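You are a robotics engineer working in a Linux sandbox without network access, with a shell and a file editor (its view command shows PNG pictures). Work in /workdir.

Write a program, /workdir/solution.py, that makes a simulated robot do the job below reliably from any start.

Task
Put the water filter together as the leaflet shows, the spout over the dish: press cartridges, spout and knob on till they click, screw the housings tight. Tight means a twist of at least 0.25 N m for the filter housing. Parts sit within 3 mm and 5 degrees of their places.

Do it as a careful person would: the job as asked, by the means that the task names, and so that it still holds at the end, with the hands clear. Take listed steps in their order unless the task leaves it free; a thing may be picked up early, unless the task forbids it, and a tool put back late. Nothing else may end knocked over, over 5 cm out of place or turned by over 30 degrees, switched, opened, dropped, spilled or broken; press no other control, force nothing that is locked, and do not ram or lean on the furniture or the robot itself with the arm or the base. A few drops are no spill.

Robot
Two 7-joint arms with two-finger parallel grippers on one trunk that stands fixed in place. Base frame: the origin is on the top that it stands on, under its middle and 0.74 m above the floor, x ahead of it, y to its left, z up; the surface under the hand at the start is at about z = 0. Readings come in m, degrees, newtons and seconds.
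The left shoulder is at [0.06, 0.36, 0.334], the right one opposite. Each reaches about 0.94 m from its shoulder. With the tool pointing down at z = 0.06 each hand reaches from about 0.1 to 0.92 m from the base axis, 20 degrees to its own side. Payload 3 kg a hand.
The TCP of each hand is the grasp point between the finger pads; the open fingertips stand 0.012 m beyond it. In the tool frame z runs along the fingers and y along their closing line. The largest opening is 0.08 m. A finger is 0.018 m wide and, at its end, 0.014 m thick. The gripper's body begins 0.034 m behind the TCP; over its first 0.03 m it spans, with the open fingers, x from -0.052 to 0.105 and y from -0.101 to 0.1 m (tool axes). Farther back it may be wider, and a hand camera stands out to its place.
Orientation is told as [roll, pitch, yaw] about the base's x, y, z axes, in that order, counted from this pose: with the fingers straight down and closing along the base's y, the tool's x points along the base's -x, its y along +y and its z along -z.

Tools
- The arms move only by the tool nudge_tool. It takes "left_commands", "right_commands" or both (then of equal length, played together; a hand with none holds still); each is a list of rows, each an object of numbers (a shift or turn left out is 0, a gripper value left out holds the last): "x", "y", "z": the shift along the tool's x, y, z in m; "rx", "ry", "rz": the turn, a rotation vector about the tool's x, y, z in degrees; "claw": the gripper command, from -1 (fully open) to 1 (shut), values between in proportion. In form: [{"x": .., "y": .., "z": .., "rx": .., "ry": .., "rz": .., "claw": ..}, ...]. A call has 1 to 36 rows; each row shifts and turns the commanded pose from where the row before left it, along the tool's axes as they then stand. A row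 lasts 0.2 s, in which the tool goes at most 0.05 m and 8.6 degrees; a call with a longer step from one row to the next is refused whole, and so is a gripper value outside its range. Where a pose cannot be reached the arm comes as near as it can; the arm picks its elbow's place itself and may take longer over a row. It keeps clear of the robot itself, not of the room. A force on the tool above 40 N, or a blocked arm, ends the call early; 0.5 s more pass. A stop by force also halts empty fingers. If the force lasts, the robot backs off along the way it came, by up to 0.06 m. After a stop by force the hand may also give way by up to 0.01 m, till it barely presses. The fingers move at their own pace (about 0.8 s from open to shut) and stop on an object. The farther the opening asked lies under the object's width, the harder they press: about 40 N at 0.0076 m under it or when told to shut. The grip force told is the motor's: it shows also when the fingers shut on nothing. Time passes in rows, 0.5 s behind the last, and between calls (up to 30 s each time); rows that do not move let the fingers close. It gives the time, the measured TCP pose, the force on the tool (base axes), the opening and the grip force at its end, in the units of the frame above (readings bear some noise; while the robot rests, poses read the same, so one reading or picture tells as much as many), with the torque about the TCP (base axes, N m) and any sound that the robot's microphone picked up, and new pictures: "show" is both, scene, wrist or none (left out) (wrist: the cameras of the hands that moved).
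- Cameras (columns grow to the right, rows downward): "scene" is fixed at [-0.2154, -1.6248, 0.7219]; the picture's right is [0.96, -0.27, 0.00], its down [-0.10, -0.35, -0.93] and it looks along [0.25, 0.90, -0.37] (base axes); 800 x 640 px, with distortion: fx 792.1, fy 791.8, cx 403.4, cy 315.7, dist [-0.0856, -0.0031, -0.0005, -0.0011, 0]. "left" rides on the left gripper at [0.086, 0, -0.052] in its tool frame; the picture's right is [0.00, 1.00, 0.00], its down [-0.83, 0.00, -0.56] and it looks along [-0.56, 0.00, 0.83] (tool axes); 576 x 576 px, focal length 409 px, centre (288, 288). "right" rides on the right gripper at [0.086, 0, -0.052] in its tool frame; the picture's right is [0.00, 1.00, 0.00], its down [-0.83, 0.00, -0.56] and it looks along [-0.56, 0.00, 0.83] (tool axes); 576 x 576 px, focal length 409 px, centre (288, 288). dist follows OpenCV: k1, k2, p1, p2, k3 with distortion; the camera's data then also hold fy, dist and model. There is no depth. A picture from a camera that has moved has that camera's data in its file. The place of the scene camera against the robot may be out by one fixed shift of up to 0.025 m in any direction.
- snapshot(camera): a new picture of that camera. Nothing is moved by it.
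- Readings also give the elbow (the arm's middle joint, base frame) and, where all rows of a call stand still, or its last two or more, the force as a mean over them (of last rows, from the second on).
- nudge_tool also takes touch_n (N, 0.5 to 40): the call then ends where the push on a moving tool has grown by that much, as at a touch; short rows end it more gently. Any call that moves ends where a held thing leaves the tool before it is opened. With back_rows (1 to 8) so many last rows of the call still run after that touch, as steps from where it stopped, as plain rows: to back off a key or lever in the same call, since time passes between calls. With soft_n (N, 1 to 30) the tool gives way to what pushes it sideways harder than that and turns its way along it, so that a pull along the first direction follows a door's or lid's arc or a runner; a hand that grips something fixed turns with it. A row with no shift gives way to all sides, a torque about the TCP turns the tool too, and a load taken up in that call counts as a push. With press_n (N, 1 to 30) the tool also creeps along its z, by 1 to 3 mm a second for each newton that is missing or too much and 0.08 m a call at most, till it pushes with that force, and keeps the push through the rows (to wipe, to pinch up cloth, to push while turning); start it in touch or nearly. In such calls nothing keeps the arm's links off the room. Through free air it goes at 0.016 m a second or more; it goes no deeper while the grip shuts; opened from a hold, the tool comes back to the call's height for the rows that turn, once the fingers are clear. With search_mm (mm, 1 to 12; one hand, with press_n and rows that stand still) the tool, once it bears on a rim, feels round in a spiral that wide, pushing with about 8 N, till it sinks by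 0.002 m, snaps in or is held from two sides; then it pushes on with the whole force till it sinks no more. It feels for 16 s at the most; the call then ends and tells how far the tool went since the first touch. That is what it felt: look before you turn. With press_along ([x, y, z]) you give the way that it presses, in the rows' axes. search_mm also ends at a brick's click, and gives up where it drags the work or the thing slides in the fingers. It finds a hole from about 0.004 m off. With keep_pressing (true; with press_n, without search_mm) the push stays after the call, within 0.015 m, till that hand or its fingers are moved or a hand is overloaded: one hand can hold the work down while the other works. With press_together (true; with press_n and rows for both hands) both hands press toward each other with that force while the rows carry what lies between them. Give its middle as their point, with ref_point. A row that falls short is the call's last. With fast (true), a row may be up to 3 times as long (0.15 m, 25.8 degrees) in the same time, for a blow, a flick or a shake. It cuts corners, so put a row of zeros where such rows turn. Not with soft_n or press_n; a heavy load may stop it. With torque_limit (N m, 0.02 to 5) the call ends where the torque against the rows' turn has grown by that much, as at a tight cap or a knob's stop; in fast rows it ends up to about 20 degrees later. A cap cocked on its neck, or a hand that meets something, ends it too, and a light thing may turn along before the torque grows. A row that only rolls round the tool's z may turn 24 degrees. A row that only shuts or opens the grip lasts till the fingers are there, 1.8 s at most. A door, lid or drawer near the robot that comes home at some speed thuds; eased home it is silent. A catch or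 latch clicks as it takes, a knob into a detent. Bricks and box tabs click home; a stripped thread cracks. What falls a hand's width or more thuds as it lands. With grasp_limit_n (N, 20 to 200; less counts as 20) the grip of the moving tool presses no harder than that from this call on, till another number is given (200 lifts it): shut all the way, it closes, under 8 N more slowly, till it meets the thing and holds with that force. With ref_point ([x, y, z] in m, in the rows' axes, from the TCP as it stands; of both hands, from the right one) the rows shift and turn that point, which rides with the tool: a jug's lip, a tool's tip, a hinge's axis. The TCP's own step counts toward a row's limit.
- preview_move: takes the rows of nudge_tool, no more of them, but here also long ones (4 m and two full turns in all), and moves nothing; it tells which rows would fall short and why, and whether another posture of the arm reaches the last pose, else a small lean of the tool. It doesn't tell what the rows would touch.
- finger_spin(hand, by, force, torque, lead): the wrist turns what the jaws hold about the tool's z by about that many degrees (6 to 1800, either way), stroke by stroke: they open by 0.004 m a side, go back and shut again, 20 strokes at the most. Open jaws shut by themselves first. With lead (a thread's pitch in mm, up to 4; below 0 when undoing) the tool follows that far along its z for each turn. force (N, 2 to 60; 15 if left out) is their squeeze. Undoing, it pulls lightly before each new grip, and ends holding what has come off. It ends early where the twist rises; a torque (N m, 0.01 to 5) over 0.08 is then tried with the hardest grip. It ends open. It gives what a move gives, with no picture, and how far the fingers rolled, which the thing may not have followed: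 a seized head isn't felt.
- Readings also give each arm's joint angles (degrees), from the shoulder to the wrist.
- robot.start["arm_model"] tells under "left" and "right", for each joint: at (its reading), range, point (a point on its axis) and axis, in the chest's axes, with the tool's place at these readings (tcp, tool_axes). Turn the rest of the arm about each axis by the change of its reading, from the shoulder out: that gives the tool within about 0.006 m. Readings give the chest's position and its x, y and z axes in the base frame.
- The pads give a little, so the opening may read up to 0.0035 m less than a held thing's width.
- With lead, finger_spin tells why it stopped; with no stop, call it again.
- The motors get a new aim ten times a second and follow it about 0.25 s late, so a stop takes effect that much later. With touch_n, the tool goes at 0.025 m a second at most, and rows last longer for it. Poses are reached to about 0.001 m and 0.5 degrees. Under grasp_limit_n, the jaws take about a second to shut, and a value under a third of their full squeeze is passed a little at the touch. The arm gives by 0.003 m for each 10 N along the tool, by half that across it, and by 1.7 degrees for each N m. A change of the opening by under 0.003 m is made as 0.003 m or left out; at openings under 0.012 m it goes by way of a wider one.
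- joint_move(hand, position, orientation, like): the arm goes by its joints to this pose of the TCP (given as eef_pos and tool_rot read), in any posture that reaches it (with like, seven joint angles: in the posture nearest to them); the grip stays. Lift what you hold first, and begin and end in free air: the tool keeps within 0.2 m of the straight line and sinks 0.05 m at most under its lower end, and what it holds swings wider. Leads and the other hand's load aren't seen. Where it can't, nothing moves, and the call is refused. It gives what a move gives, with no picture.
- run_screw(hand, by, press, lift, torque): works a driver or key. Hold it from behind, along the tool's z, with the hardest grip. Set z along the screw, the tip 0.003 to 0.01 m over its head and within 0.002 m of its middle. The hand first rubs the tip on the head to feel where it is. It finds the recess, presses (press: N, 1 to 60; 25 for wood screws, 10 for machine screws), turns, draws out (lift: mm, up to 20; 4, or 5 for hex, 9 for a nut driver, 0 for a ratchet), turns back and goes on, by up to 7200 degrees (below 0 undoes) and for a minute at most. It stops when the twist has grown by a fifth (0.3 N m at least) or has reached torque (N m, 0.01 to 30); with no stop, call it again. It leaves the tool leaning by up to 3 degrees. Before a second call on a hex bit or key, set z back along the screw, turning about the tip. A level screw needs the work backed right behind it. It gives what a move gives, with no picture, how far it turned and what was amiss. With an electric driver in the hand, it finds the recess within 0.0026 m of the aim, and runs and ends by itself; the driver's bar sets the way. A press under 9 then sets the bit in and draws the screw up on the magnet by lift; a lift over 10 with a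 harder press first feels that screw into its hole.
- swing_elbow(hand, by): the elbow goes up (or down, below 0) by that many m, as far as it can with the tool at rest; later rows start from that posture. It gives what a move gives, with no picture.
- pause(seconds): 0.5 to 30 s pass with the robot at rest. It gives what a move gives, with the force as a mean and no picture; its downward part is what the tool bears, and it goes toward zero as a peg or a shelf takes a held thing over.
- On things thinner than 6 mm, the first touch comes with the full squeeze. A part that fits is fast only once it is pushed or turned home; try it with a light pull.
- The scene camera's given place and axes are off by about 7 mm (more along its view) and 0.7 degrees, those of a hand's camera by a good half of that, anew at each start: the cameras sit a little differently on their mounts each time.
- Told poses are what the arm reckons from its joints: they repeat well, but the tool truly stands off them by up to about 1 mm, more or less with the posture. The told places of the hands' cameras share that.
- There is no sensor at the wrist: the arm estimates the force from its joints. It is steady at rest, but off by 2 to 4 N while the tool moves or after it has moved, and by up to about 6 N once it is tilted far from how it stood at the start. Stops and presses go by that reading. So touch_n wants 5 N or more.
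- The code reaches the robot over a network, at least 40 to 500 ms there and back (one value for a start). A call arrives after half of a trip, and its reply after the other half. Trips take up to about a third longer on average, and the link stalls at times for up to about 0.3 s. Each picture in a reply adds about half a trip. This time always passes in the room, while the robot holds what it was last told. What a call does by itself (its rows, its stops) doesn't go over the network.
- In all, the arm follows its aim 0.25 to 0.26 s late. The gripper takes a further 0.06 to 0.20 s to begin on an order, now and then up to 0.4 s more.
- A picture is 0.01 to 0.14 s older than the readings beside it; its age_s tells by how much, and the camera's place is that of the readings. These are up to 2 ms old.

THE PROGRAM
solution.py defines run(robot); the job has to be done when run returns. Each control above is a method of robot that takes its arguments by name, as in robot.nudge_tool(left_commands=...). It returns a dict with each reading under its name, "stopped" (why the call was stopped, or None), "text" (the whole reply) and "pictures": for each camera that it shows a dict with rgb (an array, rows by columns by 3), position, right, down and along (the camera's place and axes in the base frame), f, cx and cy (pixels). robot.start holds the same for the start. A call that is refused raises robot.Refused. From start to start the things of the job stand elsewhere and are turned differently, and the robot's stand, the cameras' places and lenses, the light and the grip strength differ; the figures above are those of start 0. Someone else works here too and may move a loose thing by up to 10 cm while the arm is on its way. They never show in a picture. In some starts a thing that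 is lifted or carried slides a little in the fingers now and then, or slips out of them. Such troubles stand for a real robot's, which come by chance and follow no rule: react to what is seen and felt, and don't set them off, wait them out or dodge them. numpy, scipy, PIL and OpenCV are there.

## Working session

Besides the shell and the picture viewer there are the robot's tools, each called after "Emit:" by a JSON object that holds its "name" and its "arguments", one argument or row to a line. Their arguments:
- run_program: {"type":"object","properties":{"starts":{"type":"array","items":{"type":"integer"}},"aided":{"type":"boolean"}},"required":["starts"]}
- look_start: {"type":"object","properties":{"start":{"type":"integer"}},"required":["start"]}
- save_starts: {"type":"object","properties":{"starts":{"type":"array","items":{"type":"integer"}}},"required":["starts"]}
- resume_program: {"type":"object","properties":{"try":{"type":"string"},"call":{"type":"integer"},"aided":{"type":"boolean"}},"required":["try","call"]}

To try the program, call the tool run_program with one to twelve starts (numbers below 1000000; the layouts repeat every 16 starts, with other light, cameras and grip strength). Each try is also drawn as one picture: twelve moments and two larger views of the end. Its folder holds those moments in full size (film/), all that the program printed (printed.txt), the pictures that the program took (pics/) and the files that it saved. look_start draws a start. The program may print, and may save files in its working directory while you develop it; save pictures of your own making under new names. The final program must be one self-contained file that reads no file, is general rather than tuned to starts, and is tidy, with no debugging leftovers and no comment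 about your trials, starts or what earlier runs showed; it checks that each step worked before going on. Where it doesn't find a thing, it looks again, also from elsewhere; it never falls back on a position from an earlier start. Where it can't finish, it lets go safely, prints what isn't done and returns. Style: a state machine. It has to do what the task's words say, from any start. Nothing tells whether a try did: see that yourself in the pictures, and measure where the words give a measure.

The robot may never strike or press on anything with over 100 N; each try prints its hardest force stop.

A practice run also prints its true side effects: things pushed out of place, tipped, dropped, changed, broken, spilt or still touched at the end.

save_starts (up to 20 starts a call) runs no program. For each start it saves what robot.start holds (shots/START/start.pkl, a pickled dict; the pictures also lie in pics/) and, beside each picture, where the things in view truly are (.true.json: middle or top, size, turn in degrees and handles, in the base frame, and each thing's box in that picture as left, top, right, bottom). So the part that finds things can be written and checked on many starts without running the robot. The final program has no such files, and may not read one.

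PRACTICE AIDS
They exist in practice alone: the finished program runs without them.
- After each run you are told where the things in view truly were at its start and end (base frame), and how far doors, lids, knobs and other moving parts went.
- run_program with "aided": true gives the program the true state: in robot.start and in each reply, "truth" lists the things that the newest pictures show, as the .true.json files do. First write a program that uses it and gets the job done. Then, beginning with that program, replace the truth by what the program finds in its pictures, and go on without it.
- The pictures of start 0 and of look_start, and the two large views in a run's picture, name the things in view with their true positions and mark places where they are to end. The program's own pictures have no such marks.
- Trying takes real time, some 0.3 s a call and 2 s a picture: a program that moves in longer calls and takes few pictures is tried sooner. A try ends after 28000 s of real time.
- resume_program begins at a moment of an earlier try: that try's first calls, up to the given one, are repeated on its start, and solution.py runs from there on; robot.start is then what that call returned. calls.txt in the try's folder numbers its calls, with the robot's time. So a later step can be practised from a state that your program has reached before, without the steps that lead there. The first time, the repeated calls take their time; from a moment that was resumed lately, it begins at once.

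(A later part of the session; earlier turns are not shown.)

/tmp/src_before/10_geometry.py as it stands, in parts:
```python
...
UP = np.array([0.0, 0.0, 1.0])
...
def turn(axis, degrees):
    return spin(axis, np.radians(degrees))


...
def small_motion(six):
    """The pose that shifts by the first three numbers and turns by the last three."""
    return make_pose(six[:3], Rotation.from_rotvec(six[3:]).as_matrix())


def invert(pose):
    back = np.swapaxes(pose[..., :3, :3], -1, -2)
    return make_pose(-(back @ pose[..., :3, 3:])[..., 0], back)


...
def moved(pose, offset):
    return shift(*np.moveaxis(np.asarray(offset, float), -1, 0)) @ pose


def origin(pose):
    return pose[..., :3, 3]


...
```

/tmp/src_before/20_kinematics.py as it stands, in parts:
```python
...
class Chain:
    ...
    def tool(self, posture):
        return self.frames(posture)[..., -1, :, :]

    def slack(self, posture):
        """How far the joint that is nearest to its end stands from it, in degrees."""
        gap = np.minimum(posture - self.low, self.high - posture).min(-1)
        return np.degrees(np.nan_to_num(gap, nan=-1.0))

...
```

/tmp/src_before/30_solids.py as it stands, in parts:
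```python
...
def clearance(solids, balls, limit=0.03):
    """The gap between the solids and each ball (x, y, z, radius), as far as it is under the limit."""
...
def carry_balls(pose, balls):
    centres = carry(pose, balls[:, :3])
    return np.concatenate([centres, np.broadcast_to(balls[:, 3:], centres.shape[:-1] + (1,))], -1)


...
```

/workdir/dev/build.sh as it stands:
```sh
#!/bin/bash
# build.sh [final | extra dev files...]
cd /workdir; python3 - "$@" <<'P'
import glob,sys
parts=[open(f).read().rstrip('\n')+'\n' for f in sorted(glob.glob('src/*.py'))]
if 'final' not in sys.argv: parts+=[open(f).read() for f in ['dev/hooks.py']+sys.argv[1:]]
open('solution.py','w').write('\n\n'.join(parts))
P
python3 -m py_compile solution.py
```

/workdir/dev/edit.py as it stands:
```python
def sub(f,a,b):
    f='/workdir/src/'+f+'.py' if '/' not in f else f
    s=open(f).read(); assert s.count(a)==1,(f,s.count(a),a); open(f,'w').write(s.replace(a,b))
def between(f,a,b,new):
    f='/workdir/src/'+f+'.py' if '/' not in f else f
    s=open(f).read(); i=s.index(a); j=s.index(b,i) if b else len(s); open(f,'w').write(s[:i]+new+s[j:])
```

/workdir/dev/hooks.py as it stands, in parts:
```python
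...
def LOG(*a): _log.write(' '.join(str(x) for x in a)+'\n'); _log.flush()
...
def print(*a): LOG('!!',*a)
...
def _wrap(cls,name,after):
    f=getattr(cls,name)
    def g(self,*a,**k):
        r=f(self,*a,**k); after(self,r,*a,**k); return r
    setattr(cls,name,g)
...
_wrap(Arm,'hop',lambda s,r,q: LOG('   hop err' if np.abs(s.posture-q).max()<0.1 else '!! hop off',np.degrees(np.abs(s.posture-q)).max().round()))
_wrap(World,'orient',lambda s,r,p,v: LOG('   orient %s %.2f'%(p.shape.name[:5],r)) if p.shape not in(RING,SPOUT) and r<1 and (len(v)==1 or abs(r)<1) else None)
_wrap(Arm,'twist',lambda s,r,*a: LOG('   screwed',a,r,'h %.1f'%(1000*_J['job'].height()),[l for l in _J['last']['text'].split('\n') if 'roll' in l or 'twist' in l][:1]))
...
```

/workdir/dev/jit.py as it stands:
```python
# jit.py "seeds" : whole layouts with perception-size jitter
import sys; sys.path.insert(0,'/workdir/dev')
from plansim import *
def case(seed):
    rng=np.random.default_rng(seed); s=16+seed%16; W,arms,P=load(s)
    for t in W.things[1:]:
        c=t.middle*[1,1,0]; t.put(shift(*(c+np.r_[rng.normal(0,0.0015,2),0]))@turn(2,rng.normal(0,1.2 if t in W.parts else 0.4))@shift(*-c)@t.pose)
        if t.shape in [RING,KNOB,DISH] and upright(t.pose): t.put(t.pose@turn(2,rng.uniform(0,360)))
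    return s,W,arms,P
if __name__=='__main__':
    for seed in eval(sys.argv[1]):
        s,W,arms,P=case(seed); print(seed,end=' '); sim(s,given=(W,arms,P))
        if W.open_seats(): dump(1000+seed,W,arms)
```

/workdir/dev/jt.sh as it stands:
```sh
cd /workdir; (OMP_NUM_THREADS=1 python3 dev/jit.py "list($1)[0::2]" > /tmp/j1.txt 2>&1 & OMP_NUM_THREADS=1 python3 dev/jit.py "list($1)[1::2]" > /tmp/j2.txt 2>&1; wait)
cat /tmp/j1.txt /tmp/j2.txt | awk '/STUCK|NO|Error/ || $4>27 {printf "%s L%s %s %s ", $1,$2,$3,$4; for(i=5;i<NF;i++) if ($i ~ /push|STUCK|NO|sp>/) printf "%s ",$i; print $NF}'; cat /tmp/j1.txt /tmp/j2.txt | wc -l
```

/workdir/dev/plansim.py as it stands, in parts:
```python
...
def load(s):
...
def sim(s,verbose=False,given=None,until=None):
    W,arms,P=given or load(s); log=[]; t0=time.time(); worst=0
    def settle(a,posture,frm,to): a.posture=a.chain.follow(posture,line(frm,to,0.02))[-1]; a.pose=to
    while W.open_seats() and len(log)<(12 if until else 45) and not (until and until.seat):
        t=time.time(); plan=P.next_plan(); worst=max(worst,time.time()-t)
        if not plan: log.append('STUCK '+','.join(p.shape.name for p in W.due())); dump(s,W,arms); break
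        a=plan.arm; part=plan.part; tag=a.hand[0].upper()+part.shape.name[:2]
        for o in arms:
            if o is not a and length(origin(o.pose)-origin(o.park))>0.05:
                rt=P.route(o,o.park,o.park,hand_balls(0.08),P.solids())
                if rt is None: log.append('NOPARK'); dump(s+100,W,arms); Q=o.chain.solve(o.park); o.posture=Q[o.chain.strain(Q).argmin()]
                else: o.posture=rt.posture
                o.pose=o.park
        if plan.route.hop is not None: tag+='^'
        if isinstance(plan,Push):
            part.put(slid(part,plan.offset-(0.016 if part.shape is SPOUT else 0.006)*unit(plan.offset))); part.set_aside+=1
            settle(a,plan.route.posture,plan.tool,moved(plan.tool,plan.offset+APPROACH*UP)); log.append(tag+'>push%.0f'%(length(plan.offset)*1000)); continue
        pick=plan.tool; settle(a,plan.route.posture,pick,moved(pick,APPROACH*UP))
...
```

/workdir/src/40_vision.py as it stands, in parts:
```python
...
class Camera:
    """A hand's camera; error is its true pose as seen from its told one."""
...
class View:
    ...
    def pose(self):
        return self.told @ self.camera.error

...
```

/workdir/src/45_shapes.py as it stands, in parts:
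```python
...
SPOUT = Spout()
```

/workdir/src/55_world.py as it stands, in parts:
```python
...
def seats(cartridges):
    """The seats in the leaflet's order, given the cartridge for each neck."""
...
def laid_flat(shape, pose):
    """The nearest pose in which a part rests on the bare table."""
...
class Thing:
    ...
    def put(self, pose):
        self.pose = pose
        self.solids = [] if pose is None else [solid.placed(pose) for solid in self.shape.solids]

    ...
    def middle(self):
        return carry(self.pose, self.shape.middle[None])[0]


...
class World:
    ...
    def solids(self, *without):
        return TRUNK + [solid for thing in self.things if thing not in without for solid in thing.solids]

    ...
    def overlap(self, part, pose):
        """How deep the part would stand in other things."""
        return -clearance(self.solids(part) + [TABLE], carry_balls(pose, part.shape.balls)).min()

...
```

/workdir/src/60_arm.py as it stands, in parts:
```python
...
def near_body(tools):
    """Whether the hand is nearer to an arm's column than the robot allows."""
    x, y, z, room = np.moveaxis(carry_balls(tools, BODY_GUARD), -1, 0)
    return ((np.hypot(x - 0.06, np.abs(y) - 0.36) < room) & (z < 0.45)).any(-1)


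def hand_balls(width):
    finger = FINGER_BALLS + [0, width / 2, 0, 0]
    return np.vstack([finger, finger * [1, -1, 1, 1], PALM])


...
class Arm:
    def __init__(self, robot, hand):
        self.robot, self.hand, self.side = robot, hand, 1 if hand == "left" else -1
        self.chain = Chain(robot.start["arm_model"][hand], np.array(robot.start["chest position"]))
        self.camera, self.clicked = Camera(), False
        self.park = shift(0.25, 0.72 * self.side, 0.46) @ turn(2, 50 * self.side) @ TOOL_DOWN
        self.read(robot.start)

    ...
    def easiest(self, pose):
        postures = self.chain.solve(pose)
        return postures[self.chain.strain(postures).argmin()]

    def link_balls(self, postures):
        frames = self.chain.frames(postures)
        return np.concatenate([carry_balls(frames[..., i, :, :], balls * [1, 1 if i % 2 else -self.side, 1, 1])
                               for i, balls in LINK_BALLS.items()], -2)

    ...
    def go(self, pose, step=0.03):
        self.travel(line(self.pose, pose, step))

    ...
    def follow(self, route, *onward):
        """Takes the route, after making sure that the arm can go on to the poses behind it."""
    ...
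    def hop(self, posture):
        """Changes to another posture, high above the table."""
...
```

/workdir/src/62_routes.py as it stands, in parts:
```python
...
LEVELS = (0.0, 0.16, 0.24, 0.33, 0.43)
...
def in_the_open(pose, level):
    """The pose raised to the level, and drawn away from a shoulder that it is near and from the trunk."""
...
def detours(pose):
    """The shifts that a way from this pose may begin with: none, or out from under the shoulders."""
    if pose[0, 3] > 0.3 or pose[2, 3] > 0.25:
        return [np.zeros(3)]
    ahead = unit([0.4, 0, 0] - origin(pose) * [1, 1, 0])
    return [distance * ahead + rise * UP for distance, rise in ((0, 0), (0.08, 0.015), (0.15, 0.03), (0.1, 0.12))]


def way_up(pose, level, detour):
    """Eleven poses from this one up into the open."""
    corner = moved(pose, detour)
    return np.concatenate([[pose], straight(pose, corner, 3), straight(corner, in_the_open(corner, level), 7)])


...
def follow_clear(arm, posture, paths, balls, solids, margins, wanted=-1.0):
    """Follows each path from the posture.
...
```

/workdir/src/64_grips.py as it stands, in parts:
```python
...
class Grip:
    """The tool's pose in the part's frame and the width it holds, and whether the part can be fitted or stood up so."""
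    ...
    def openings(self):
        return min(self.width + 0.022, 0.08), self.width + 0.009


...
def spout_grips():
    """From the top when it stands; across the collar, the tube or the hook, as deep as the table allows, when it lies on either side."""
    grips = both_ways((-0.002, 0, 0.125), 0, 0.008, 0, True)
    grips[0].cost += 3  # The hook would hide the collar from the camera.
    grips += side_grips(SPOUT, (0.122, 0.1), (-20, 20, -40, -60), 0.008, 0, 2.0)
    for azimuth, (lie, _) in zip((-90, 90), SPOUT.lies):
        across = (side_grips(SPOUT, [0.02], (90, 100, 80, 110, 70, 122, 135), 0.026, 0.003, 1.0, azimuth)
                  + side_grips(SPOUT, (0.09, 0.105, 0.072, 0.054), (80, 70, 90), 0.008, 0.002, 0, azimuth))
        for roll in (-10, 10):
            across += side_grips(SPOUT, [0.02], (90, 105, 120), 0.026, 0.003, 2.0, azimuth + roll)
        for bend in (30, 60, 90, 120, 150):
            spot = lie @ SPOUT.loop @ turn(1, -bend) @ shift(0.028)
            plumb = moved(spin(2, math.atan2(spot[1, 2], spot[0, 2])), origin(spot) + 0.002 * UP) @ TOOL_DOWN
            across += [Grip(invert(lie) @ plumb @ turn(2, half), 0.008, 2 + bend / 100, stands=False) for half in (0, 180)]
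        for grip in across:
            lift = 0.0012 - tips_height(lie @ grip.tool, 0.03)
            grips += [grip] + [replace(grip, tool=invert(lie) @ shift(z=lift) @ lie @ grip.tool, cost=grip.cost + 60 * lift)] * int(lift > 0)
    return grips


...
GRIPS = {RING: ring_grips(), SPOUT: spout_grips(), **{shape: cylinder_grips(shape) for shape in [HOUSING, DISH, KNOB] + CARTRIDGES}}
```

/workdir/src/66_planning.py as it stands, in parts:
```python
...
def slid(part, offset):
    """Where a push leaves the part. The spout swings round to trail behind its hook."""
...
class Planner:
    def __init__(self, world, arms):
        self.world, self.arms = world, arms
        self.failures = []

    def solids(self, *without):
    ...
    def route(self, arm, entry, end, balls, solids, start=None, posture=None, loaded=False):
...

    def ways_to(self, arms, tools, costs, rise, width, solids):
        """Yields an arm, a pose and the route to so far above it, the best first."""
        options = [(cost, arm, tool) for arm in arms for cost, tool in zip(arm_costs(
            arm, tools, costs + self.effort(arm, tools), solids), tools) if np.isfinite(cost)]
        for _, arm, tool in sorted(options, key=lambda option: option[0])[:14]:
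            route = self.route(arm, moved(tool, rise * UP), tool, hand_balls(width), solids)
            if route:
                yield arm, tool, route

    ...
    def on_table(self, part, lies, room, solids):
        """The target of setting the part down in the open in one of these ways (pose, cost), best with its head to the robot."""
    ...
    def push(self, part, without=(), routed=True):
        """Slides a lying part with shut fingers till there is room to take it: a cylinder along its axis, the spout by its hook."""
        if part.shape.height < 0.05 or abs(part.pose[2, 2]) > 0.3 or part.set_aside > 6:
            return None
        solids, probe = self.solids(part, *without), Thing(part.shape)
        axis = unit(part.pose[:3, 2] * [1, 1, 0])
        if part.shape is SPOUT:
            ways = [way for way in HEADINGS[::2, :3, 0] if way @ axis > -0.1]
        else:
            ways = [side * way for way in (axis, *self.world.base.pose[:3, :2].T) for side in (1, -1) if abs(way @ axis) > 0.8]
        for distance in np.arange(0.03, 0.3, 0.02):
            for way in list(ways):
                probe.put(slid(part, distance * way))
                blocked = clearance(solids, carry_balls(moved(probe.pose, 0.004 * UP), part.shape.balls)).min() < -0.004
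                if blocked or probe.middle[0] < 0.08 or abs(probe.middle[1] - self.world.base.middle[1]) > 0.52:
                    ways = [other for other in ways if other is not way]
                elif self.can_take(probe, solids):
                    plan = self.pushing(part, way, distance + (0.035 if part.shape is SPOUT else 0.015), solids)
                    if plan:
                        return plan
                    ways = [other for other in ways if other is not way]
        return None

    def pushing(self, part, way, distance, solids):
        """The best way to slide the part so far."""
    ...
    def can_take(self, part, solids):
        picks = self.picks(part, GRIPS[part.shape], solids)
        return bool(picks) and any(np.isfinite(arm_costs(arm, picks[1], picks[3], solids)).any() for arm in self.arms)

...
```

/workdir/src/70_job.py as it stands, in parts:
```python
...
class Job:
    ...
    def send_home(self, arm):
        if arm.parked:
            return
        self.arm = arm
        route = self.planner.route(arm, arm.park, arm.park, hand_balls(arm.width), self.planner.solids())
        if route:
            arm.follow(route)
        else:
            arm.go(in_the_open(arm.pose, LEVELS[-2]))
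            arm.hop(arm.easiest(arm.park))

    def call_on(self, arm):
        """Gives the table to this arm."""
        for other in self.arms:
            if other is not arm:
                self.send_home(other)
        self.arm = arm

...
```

View /workdir/v/a.png

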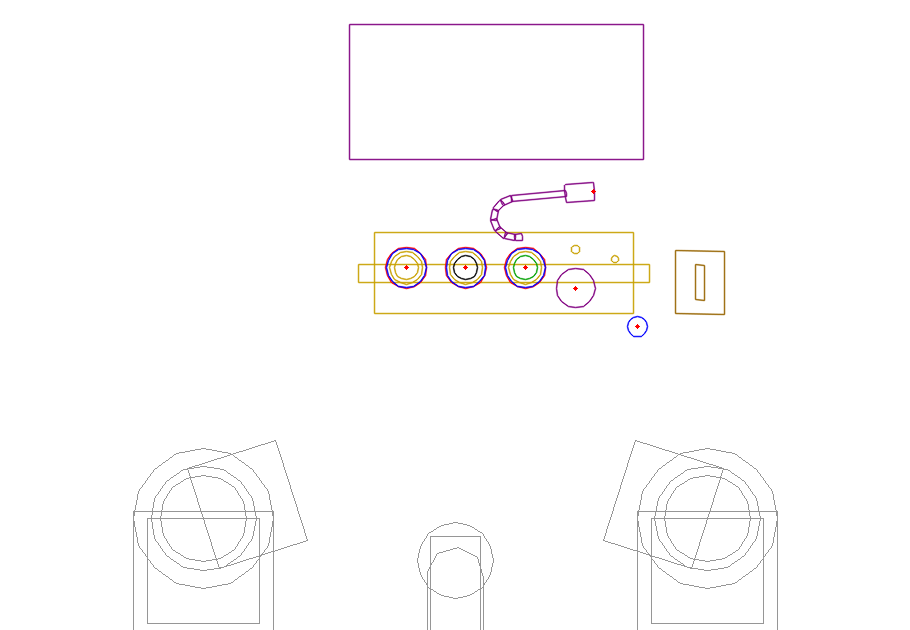

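```bash
cd /workdir; cat >> dev/plansim.py <<'P'
def st(s,key):
    W,arms,P=load(s); T,A=pickle.load(open(f'/tmp/stuck{key}.pkl','rb'))
    for t,(p,k,n) in zip(W.things,T): t.put(p); t.seat=None if k is None else W.seats[k]; t.set_aside=n
    for a,(p,q) in zip(arms,A): a.pose,a.posture=p,q
    return W,arms,P
P
grep "^118" /tmp/j1.txt; cat > /tmp/e.py <<'P'
import sys; sys.path.insert(0,'/workdir/dev')
from plansim import *
import jit,why
for seed in (118,102):
    s,W,arms,P=jit.case(seed); sp=W.parts[-1]; print(sp.middle.round(3),'overlap',W.overlap(sp,sp.pose))
    why.why(P,sp,P.on_table(sp,[(laid_flat(SPOUT,sp.pose)@np.eye(4),0)],0.12,P.solids()))
    sol=P.solids(sp)
    for g in GRIPS[SPOUT]:
        T=sp.pose@g.tool
        if T[2,2]<0.05:
            gp=clearance(sol,carry_balls(T,hand_balls(g.openings[1]))); own=clearance(sp.solids,carry_balls(T,hand_balls(g.openings[1])))
            if gp.min()>-0.004 and gp[:22].min()>0: print('   z%.0f t%.0f c%.1f'%(g.tool[2,3]*1000,math.degrees(math.acos(-g.tool[2,2])),g.cost),'gap %.4f b%d own %.4f'%(gp.min(),gp.argmin(),own.min()))
for L in (8,10):
    W,arms,P=st(16+L,116+L)
    for a in arms:
        if not a.parked and P.route(a,a.park,a.park,hand_balls(0.08),P.solids()) is None:
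            sol=P.solids(); print(L,a.hand,origin(a.pose).round(2),a.pose[:3,2].round(1),np.degrees(a.posture).round())
            for d in detours(a.pose):
                up=way_up(a.pose,0.43,d); Q=a.chain.follow(a.posture,up[1:]); g=clearance(sol,carry_balls(up[1:],hand_balls(0.08))); lg=clearance(sol,a.link_balls(Q))
                print('  gap %.3f'%g.min(),np.unravel_index(g.argmin(),g.shape),'link %.3f'%lg.min(),'slack',a.chain.slack(Q).round(),near_body(up).sum())
P
python3 /tmp/e.py | sed 's/np.int64//g' | cut -c1-200
```

```text
118 6 93s/10 19 Lse! Lse! Lse! Lsp>push71 Rwh| Rwh! Lbl| Lbl! Lgr>aside Lgr| Lgr! Rho| Rho! Rho| Rho! Rho| Rho! Ldi! STUCK spout
[ 0.525 -0.152  0.008] overlap 0.0016951632258770614
  no picks
   z145 t94 c3.3 gap -0.0003 b32 own 0.0021
   z142 t94 c3.6 gap -0.0013 b52 own 0.0021
   z131 t94 c3.9 gap -0.0012 b43 own 0.0022
[ 0.523 -0.154  0.008] overlap 0.0016951632258770614
   left 1 145/94 f4.1 p2.4 R
   right 1 145/94 f4.2 p3.2 R
   z145 t94 c3.3 gap 0.0012 b14 own 0.0021
   z142 t94 c3.6 gap -0.0013 b52 own 0.0021
8 left [ 0.19 -0.11  0.07] [ 0.8  0.5 -0.3] [ -57.   56.  -43. -106.   75.   65.   12.]
  gap -0.021 ((6), (57)) link -0.020 slack [43. 43. 43. 51. 57. 54. 51. 49. 48. 48.] 0
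  gap -0.016 ((4), (57)) link 0.002 slack [45. 48. 50. 54. 52. 50. 49. 49. 49. 51.] 0
  gap -0.015 ((1), (51)) link 0.005 slack [47. 52. 52. 49. 47. 46. 46. 46. 47. 50.] 0
  gap -0.010 ((2), (57)) link -0.002 slack [50. 56. 51. 50. 49. 49. 49. 49. 50. 51.] 0
10 right [ 0.22 -0.02  0.12] [ 0.2 -0.9 -0.3] [ 111.   37.  -32. -118.  -12.   87. -206.]
  gap -0.012 ((3), (57)) link 0.024 slack [ 3.  3.  3.  3.  2.  2.  1. -0. -2. -4.] 0
  gap 0.005 ((2), (48)) link 0.023 slack [  1.  -1.  -3.  -4.  -5.  -6.  -8.  -9. -11. -14.] 0
  gap -0.002 ((1), (43)) link 0.027 slack [ -1.  -5.  -9. -10. -12. -13. -15. -17. -19. -22.] 0
  gap -0.005 ((0), (57)) link 0.030 slack [  0.  -3.  -7.  -8.  -9. -10. -11. -13. -14. -16.] 0
```

```bash
cd /workdir; python3 - <<'P'
import sys; sys.path.insert(0,'dev')
from edit import *
sub('64_grips','''        for bend in (30, 60, 90, 120, 150):
''','''        for bend in (30, 60, 75, 90, 105, 120, 150):
''')
sub('64_grips','''            across += [Grip(invert(lie) @ plumb @ turn(2, half), 0.008, 2 + bend / 100, stands=False) for half in (0, 180)]
''','''            across += [Grip(invert(lie) @ plumb @ turn(2, half) @ turn(1, tilt), 0.008, 2 + bend / 100 + abs(tilt) / 30, stands=False)
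                       for half in (0, 180) for tilt in (0, 14, -14)]
''')
between('66_planning','''                probe.put(slid(part, distance * way))''','''                    if plan:''','''                probe.put(slid(part, distance * way))
                ends = moved(np.stack([probe.pose, slid(part, (distance + 0.015) * way)]), 0.004 * UP)
                blocked = clearance(solids, carry_balls(ends, part.shape.balls)).min() < -0.004
                if blocked or probe.middle[0] < 0.08 or abs(probe.middle[1] - self.world.base.middle[1]) > 0.52:
                    ways = [other for other in ways if other is not way]
                elif self.can_take(probe, solids):
                    plan = self.pushing(part, way, distance + (0.025 if part.shape is SPOUT else 0.015), solids)
''')
sub('66_planning','''        self.failures = []
''','''        self.failures, self.dice = [], np.random.default_rng(0)
''')
sub('66_planning','''    def ways_to(self''','''    def way_home(self, arm):
        """The route to where the arm waits; from a tight spot, by way of a pose nearby that has one. Or None."""
        balls, solids = hand_balls(arm.width), self.solids()
        route = None if arm.stuck else self.route(arm, arm.park, arm.park, balls, solids)
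        if route:
            return route
        steps = self.dice.uniform(-1, 1, (150, 6)) * [0.12, 0.12, 0.05, 0.5, 0.5, 0.5] + [0, 0, 0.05, 0, 0, 0]
        paths = np.array([[moved(arm.pose @ small_motion(share * step * [0, 0, 0, 1, 1, 1]), share * step[:3])
                           for share in np.arange(1, 9) / 8] for step in steps])
        margin = min(clearance(solids, carry_balls(arm.pose, balls)).min(), 0) - 0.002
        postures, costs = follow_clear(arm, arm.posture, paths, balls, solids, margin)
        for i in np.flatnonzero(costs == 0)[:25]:
            route = self.route(arm, arm.park, arm.park, balls, solids, paths[i, -1], postures[i, -1])
            if route:
                return replace(route, legs=[paths[i]] + route.legs)
        return None

    def ways_to(self''')
sub('60_arm','self.camera, self.clicked = Camera(), False','self.camera, self.clicked, self.stuck = Camera(), False, False')
between('70_job','        route = self.planner.route(arm, arm.park','    def call_on','''        route = self.planner.way_home(arm)
        arm.stuck = True
        if route:
            arm.follow(route)
        else:
            arm.go(in_the_open(arm.pose, LEVELS[-2]))
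            arm.hop(arm.easiest(arm.park))
        arm.stuck = False

''')
sub('dev/plansim.py','rt=P.route(o,o.park,o.park,hand_balls(0.08),P.solids())','rt=P.way_home(o)')
sub('dev/hooks.py',"_wrap(World,'orient'","""_hop=Arm.hop
def _h(s,q):
    try: _hop(s,q)
    except s.robot.Refused: LOG('   hop refused',s.hand,np.degrees(s.posture).round(),np.degrees(q).round(),origin(s.pose).round(2),origin(s.chain.tool(q)).round(2)); raise
Arm.hop=_h
_wrap(World,'orient'""")
P
dev/build.sh; timeout 560 bash dev/jt.sh "[104,106,118,22,38,54,70,86,134,150,166,182]"; cat /tmp/j1.txt /tmp/j2.txt | cut -d' ' -f1-4 | tr '\n' ';'
```

```text
12
104 8 45s/22 22;118 6 28s/4 22;38 6 28s/4 22;70 6 29s/4 22;134 6 30s/5 22;166 6 30s/5 22;106 10 36s/8 25;22 6 30s/4 22;54 6 29s/4 22;86 6 29s/4 22;150 6 30s/4 22;182 6 33s/5 22;
```

```bash
cd /workdir && ls && wc -l src/*.py solution.py && cat dev/build.sh
```

```text
__pycache__
dev
log.txt
pics
runs
shots
solution.py
src
start0
v
    12 src/00_head.py
    95 src/10_geometry.py
    89 src/20_kinematics.py
    78 src/30_solids.py
   206 src/40_vision.py
   215 src/45_shapes.py
   121 src/50_finding.py
   310 src/55_world.py
   148 src/60_arm.py
   144 src/62_routes.py
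    80 src/64_grips.py
   455 src/66_planning.py
   402 src/70_job.py
  2476 solution.py
  4831 total
#!/bin/bash
# build.sh [final | extra dev files...]
cd /workdir; python3 - "$@" <<'P'
import glob,sys
parts=[open(f).read().rstrip('\n')+'\n' for f in sorted(glob.glob('src/*.py'))]
if 'final' not in sys.argv: parts+=[open(f).read() for f in ['dev/hooks.py']+sys.argv[1:]]
open('solution.py','w').write('\n\n'.join(parts))
P
python3 -m py_compile solution.py
```

```bash
cd /workdir && cat src/70_job.py
```

```text
# ---------------------------------------------------------------------------
# The job, as a state machine. Each state is a method that returns the next state.
# ---------------------------------------------------------------------------
class State(Enum):
    SURVEY = auto()
    CHOOSE = auto()
    APPROACH = auto()
    GRASP = auto()
    PUSH = auto()
    TAMP = auto()
    CARRY = auto()
    ALIGN = auto()
    SET_DOWN = auto()
    FIT = auto()
    PRESS = auto()
    SCREW = auto()
    RELEASE = auto()
    CHECK = auto()
    REVIEW = auto()
    LOOK_AGAIN = auto()
    RECOVER = auto()
    LEAVE = auto()
    END = auto()


MOST_SETBACKS, MOST_PLANS = 40, 120
TIGHT = 0.5
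# Where the left camera stops to see the whole table (x, y, z, heading, lean); the right one mirrors it.
SURVEY_STOPS = ((0.30, 0.62, 0.50, 40, 42), (0.45, 0.36, 0.52, 0, 34), (0.38, 0.22, 0.50, -10, 52), (0.27, 0.08, 0.48, -60, 34),
                (0.42, 0.06, 0.52, -90, 34), (0.38, -0.10, 0.50, -20, 34), (0.40, 0.0, 0.50, 40, 34))


def survey_pose(side, x, y, z, heading, lean):
    rotation = turn(2, side * heading) @ turn(1, lean) @ TOOL_DOWN
    return moved(rotation, [x, side * y, z] - origin(rotation @ Camera.MOUNT))


class Job:
    def __init__(self, robot):
        self.robot, self.world = robot, World()
        self.arms = [Arm(robot, hand) for hand in ("left", "right")]
        self.planner = Planner(self.world, self.arms)
        self.arm = self.plan = self.hold = self.place = self.goal = self.missing = self.last_seen = None
        self.setbacks = self.plans = self.dead_ends = 0
        self.replans = self.failed_tries = 0

    def run(self):
        state = State.SURVEY
        while state is not State.END:
            try:
                state = getattr(self, state.name.lower())()
            except Exception as trouble:
                state = self.setback(trouble, State.END if state is State.LEAVE else State.RECOVER)
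            if self.setbacks > MOST_SETBACKS and state is not State.END:
                state = State.LEAVE
        for seat in self.world.open_seats():
            print(f"Not done: a {seat.shape.name} isn't fitted.")

    def setback(self, trouble, state):
        self.setbacks += 1
        print(f"Setback: {trouble}")
        return state

    # Moving and looking.

    def send_home(self, arm):
        if arm.parked:
            return
        self.arm = arm
        route = self.planner.way_home(arm)
        arm.stuck = True
        if route:
            arm.follow(route)
        else:
            arm.go(in_the_open(arm.pose, LEVELS[-2]))
            arm.hop(arm.easiest(arm.park))
        arm.stuck = False

    def call_on(self, arm):
        """Gives the table to this arm."""
        for other in self.arms:
            if other is not arm:
                self.send_home(other)
        self.arm = arm

    def start_out(self, arm, goal, route, width=None):
        self.call_on(arm)
        self.goal = goal
        if width is not None:
            arm.grip(width)
        arm.follow(route, goal)

    def look_at(self, point, distance, count, leans=(0, 17, 34), arms=None):
        """Pictures of a point from several sides."""
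        views = []
        for _ in range(count):
            found = self.planner.viewpoint(arms or self.arms, point, distance, leans, views)
            if found:
                self.start_out(*found)
                views.append(self.arm.look())
        return views

    def sweep(self, offset):
        """Pictures of the whole table from high above it."""
        views = []
        for arm in self.arms:
            self.call_on(arm)
            self.send_home(arm)
            arm.grip(0.08)
            relief = find_hop(arm, arm.pose, arm.posture, arm.park, arm.park, hand_balls(0.08), self.planner.solids())
            if relief and arm.chain.strain(arm.posture) > 1.0:
                arm.follow(relief)
            for stop in SURVEY_STOPS:
                arm.travel(line(arm.pose, moved(survey_pose(arm.side, *stop), offset), 0.045), exactly=False)
                views.append(arm.look())
        return views

    def miss(self, part, place):
        """Gives up the part's known pose, to look for it round the place."""
        self.missing, self.last_seen, part.seat = part, place, None
        part.put(None)
        return State.LOOK_AGAIN

    def lose(self, part, trouble):
        return self.setback(f"the {part.shape.name} {trouble}", self.miss(part, part.middle))

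    # The states.

    def survey(self):
        """Finds the base, the cameras' errors and all that is loose."""
        world, first = self.world, self.world.base.pose is None
        if first:
            for arm in self.arms:
                arm.go(raised(arm.pose, arm.park[2, 3]), 0.045)
        views = self.sweep(0.03 * np.array([0, (self.dead_ends + 1) % 3 - 1, 0]))
        if first:
            world.find_base(views)
            if world.base.pose is None:
                return self.dead_end("the base isn't found")
        for thing in world.things[1:]:
            if thing.seat is None:
                thing.put(None)
        world.search(views)
        if first:
            world.read_labels(views)
            for arm in self.arms[::-1]:
                views += self.look_at(carry(world.base.pose, np.array([[0, 0.03, DECK]]))[0], 0.22, 3, (0,), [arm])
            world.base.put(calibrate(views, world.base.pose, world.solids(world.base))[0])
            for thing in world.things[1:]:
                if thing.pose is not None:
                    thing.put(world.settle(thing, thing.pose, views)[0])
        return State.CHOOSE

    def dead_end(self, trouble):
        self.dead_ends += 1
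        self.planner.failures.clear()
        return self.setback(trouble, State.SURVEY if self.dead_ends < 4 else State.LEAVE)

    def choose(self):
        world = self.world
        self.plans += 1
        if self.plans > MOST_PLANS:
            return State.LEAVE
        if not world.open_seats():
            return State.REVIEW
        if not world.due():
            return self.dead_end(f"no {world.open_seats()[0].shape.name} is found")
        self.plan = self.planner.next_plan()
        if self.plan is None:
            return self.dead_end(f"there is no way to the {world.due()[0].shape.name}")
        return State.TAMP if isinstance(self.plan, Tamp) else State.APPROACH

    def approach(self):
        """Brings the hand over the part and makes sure that it still lies as planned."""
        plan, world = self.plan, self.world
        arm, part = plan.arm, plan.part
        self.start_out(arm, plan.tool, plan.route, plan.opening)
        view = arm.look()
        pose, support = world.refit(part, part.pose, [view])
        if support < 0.3:
            return self.lose(part, "isn't where it was")
        self.goal = pose @ invert(part.pose) @ plan.tool
        part.put(pose)
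        self.replans += 1
        if world.orient(part, [view]) < -0.2 or differ(self.goal, plan.tool, 0.006 * self.replans, 6 * self.replans):
            return State.CHOOSE
        self.replans = 0
        arm.go(moved(self.goal, APPROACH * UP))
        if arm.feel(self.goal) > 0.003:
            raise Halt("the fingers met something")
        return State.PUSH if isinstance(plan, Push) else State.GRASP

    def grasp(self):
        arm, plan = self.arm, self.plan
        arm.grip(0)
        if not arm.holds(plan.grip.width):
            raise Halt(f"the {plan.part.shape.name} isn't in the fingers")
        self.hold, self.place, self.failed_tries, arm.clicked = plan.grip.tool, plan.part.pose, 0, False
        if plan.part.shape is HOUSING and plan.target.seat and plan.target.seat is self.world.stuck_on(plan.part):
            self.place = self.world.seat_pose(plan.target.seat)
            return State.SCREW
        arm.go(moved(self.goal, APPROACH * UP), 0.015)
        return State.CARRY

    def push(self):
        arm, plan = self.arm, self.plan
        start, way = origin(arm.pose), unit(plan.offset)
        plan.part.set_aside += 1
        arm.feel(moved(self.goal, plan.offset), force=15)
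        place = plan.part.middle + origin(arm.pose) - start
        arm.go(moved(arm.pose, -0.008 * way))
        arm.rise(APPROACH)
        return self.miss(plan.part, place)

    def tamp(self):
        arm, plan = self.plan.arm, self.plan
        self.start_out(arm, plan.tool, plan.route, plan.opening)
        arm.go(plan.tool)
        arm.feel(moved(plan.tool, -0.028 * UP), 0.003, 12)
        arm.go(moved(plan.tool, 0.03 * UP))
        plan.part.seat = plan.seat
        plan.part.put(self.world.seat_pose(plan.seat))
        return State.CHECK

    def carry(self):
        """Brings the part over its target; where that keeps going wrong, over the table, to be taken anew."""
        arm, plan, planner = self.arm, self.plan, self.planner
        solids = planner.solids(plan.part)
        wanted = [] if plan.target.seat and self.failed_tries > 2 else [plan.target]
        for target in itertools.chain(wanted, planner.fallbacks(plan.part, solids)):
            costs = planner.placings(arm, plan.part, self.hold, plan.grip, target, solids)
            found = planner.carry_route(arm, plan.part, self.hold, plan.grip, target, costs, solids)
            if found:
                plan.target, (self.place, route) = target, found
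                self.goal = self.place @ self.hold
                arm.follow(route, self.goal)
                return State.ALIGN
        self.put_down_here()
        return self.lose(plan.part, "can't be carried on")

    def align(self):
        """Sees how the part sits in the fingers, and where its seat is in the same picture."""
        arm, part, seat, world = self.arm, self.plan.part, self.plan.target.seat, self.world
        if not arm.holds(self.plan.grip.width):
            raise Halt(f"the {part.shape.name} has left the fingers")
        view, planned = arm.look(), self.goal
        pose, support = locate(part.shape, arm.pose @ invert(self.hold), [view], [], IN_HAND, arm.pose)
        if support > 0.3:
            self.hold = invert(pose) @ arm.pose
        self.goal = self.place @ self.hold
        if differ(self.goal, planned, 0.012, 8):
            return self.setback(f"the {part.shape.name} has slid in the fingers", State.CARRY)
        if seat is None:
            return State.SET_DOWN
        blockers = world.solids(part) + [solid.placed(pose) for solid in part.shape.solids]
        base, support = fit(BASE, world.base.pose, [view], blockers, (0.001, 0.001, 0.001, 1e-3, 1e-3, 0.003), search=0.003)
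        if support > 0.4:
            self.goal = moved(self.goal, origin(base @ shift(*seat.place)) - origin(world.seat_pose(seat)))
        return State.FIT

    def set_down(self):
        """An early touch is tried again elsewhere; if it comes there too, the part sits lower in the fingers than it seems."""
        arm, part = self.arm, self.plan.part
        arm.go(moved(self.goal, self.plan.target.hover * UP))
        if self.lower(0.02, -0.006) > 0.008 and not self.failed_tries:
            raise Halt("the place isn't free")
        part.set_aside += upright(part.pose) == upright(self.place)
        part.put(self.place)
        arm.grip(max(self.plan.grip.width + 0.004, 0.012), 1.6)  # The part stops rocking between the fingers.
        self.let_go()
        return State.CHECK

    def lower(self, near, last):
        """Lowers the held part to so far above its goal, slowly once it is near, or till it touches. Returns its height."""
        if self.arm.feel(moved(self.goal, near * UP), 0.004, 6) < 0.002:
            self.arm.feel(moved(self.goal, last * UP), 0.0015, 6)
        return self.height()

    def height(self):
        """How far the held part still is above its goal."""
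        return self.arm.pose[2, 3] - self.goal[2, 3]

    def put_down_here(self):
        self.arm.feel(moved(self.arm.pose, -self.arm.pose[2, 3] * UP))
        self.plan.part.put(self.arm.pose @ invert(self.hold))
        self.let_go()

    def let_go(self):
        self.hold = None
        self.arm.grip(release_width(self.plan.grip))
        self.arm.go(backed(self.arm.pose, RETREAT), 0.015)

    def fit(self):
        """Lowers the part onto its seat, feeling for the way in where it stays on a rim."""
        arm, shape, seat = self.arm, self.plan.part.shape, self.plan.target.seat
        arm.go(moved(self.goal, seat.hover * UP))
        if self.lower(0.025, 0 if shape is RING else -0.002) > seat.entered and shape is not RING:
            arm.press(10, search_mm=4)
        if shape not in (RING, HOUSING, DISH):
            return State.PRESS
        if self.height() > seat.entered:
            raise Halt(f"the {shape.name} doesn't go onto its seat")
        return State.SCREW if shape is HOUSING else State.RELEASE

    def press(self):
        """Presses harder and harder till the part clicks; with more than a steady push only where it is past the rims."""
        arm = self.arm
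        for force in (15, 22, 30, 30):
            if not arm.clicked:
                arm.press(force)
        for step in (0.0008, 0.0016, 0.003):
            if not arm.clicked and self.height() < self.plan.target.seat.entered:
                arm.feel(moved(arm.pose, -0.024 * UP), step, 40)
        if not arm.clicked:
            raise Halt(f"the {self.plan.part.shape.name} doesn't click")
        return State.RELEASE

    def screw(self):
        """Screws the housing down till it is tight. One that gets tight too soon, or not at all, is taken off again."""
        arm, start = self.arm, self.height()
        tight = any(arm.twist(1100, TIGHT) for _ in range(3))
        if tight and start - self.height() > 0.005:
            return State.RELEASE
        arm.twist(-1400, 2 * TIGHT)
        raise Halt("the housing doesn't screw down")

    def release(self):
        part, seat = self.plan.part, self.plan.target.seat
        part.seat = seat
        part.put(moved(self.place, -seat.let_go * UP))
        self.let_go()
        return State.CHECK

    def check(self):
        """Looks whether the part stays where it was let go."""
        part, world = self.plan.part, self.world
        if part.seat and part.shape not in (RING, DISH):
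            if world.sits(part, [self.arm.look()]) or world.sits(part, self.look_at(part.middle, 0.25, 2)):
                return State.CHOOSE
            return self.lose(part, "doesn't stay on its seat")
        pose, support = world.settle(part, part.pose, [self.arm.look()])
        if support < 0.3:
            return self.lose(part, "isn't where it was put")
        if part.seat and length(origin(pose) - origin(part.pose)) < 0.003 and pose[2, 2] > 0.996:
            return State.CHOOSE
        part.put(pose)
        if part.seat:
            part.seat = None
            return self.setback(f"the {part.shape.name} isn't on its seat", State.CHOOSE)
        return State.CHOOSE

    def review(self):
        """Looks whether the parts that a hand could have knocked off are still in their places."""
        world = self.world
        views = self.look_at(carry(world.base.pose, np.array([[*RECESS, 0.06]]))[0], 0.3, 3, (0, 17))
        for part in world.parts:
            if views and part.shape in (DISH, SPOUT, KNOB) and not world.sits(part, views):
                return self.lose(part, "has left its seat")
        return State.LEAVE

    def look_again(self):
        """Looks for what is missing, first where it was last seen."""
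        views = self.look_at(self.last_seen, 0.36, 3, (17, 34))
        if views:
            self.world.search(views)
        return State.SURVEY if self.missing.pose is None else State.CHOOSE

    def recover(self):
        """Draws the hand back after a move that went wrong."""
        arm = self.arm
        if self.goal is not None:
            self.planner.note_failure(arm, self.goal)
        self.goal = None
        if self.hold is not None and arm.holds(self.plan.grip.width):
            if arm.clicked and self.plan.target.seat:
                return State.RELEASE
            self.failed_tries += 1
            arm.go(raised(arm.pose, (self.place @ self.hold)[2, 3] + self.plan.target.hover), 0.015)
            return State.CARRY
        dropped, self.hold = self.hold, None
        if self.plan and arm is self.plan.arm:
            arm.grip(self.plan.opening)
        arm.go(raised(arm.pose, min(arm.pose[2, 3] + APPROACH, 0.25)), 0.015)
        if self.plan is None or self.plan.part.pose is None:
            return State.SURVEY
        if dropped is not None:
            self.plan.part.put(arm.pose @ invert(dropped))
        if self.plan.part.seat or length(origin(arm.pose) - self.plan.part.middle) > 0.15:
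            return State.CHOOSE
        return self.miss(self.plan.part, self.plan.part.middle * [1, 1, 0])

    def leave(self):
        """Puts down what is still held and takes both hands away."""
        if self.hold is not None:
            self.put_down_here()
        for arm in self.arms:
            self.send_home(arm)
        return State.END


def run(robot):
    Job(robot).run()
```

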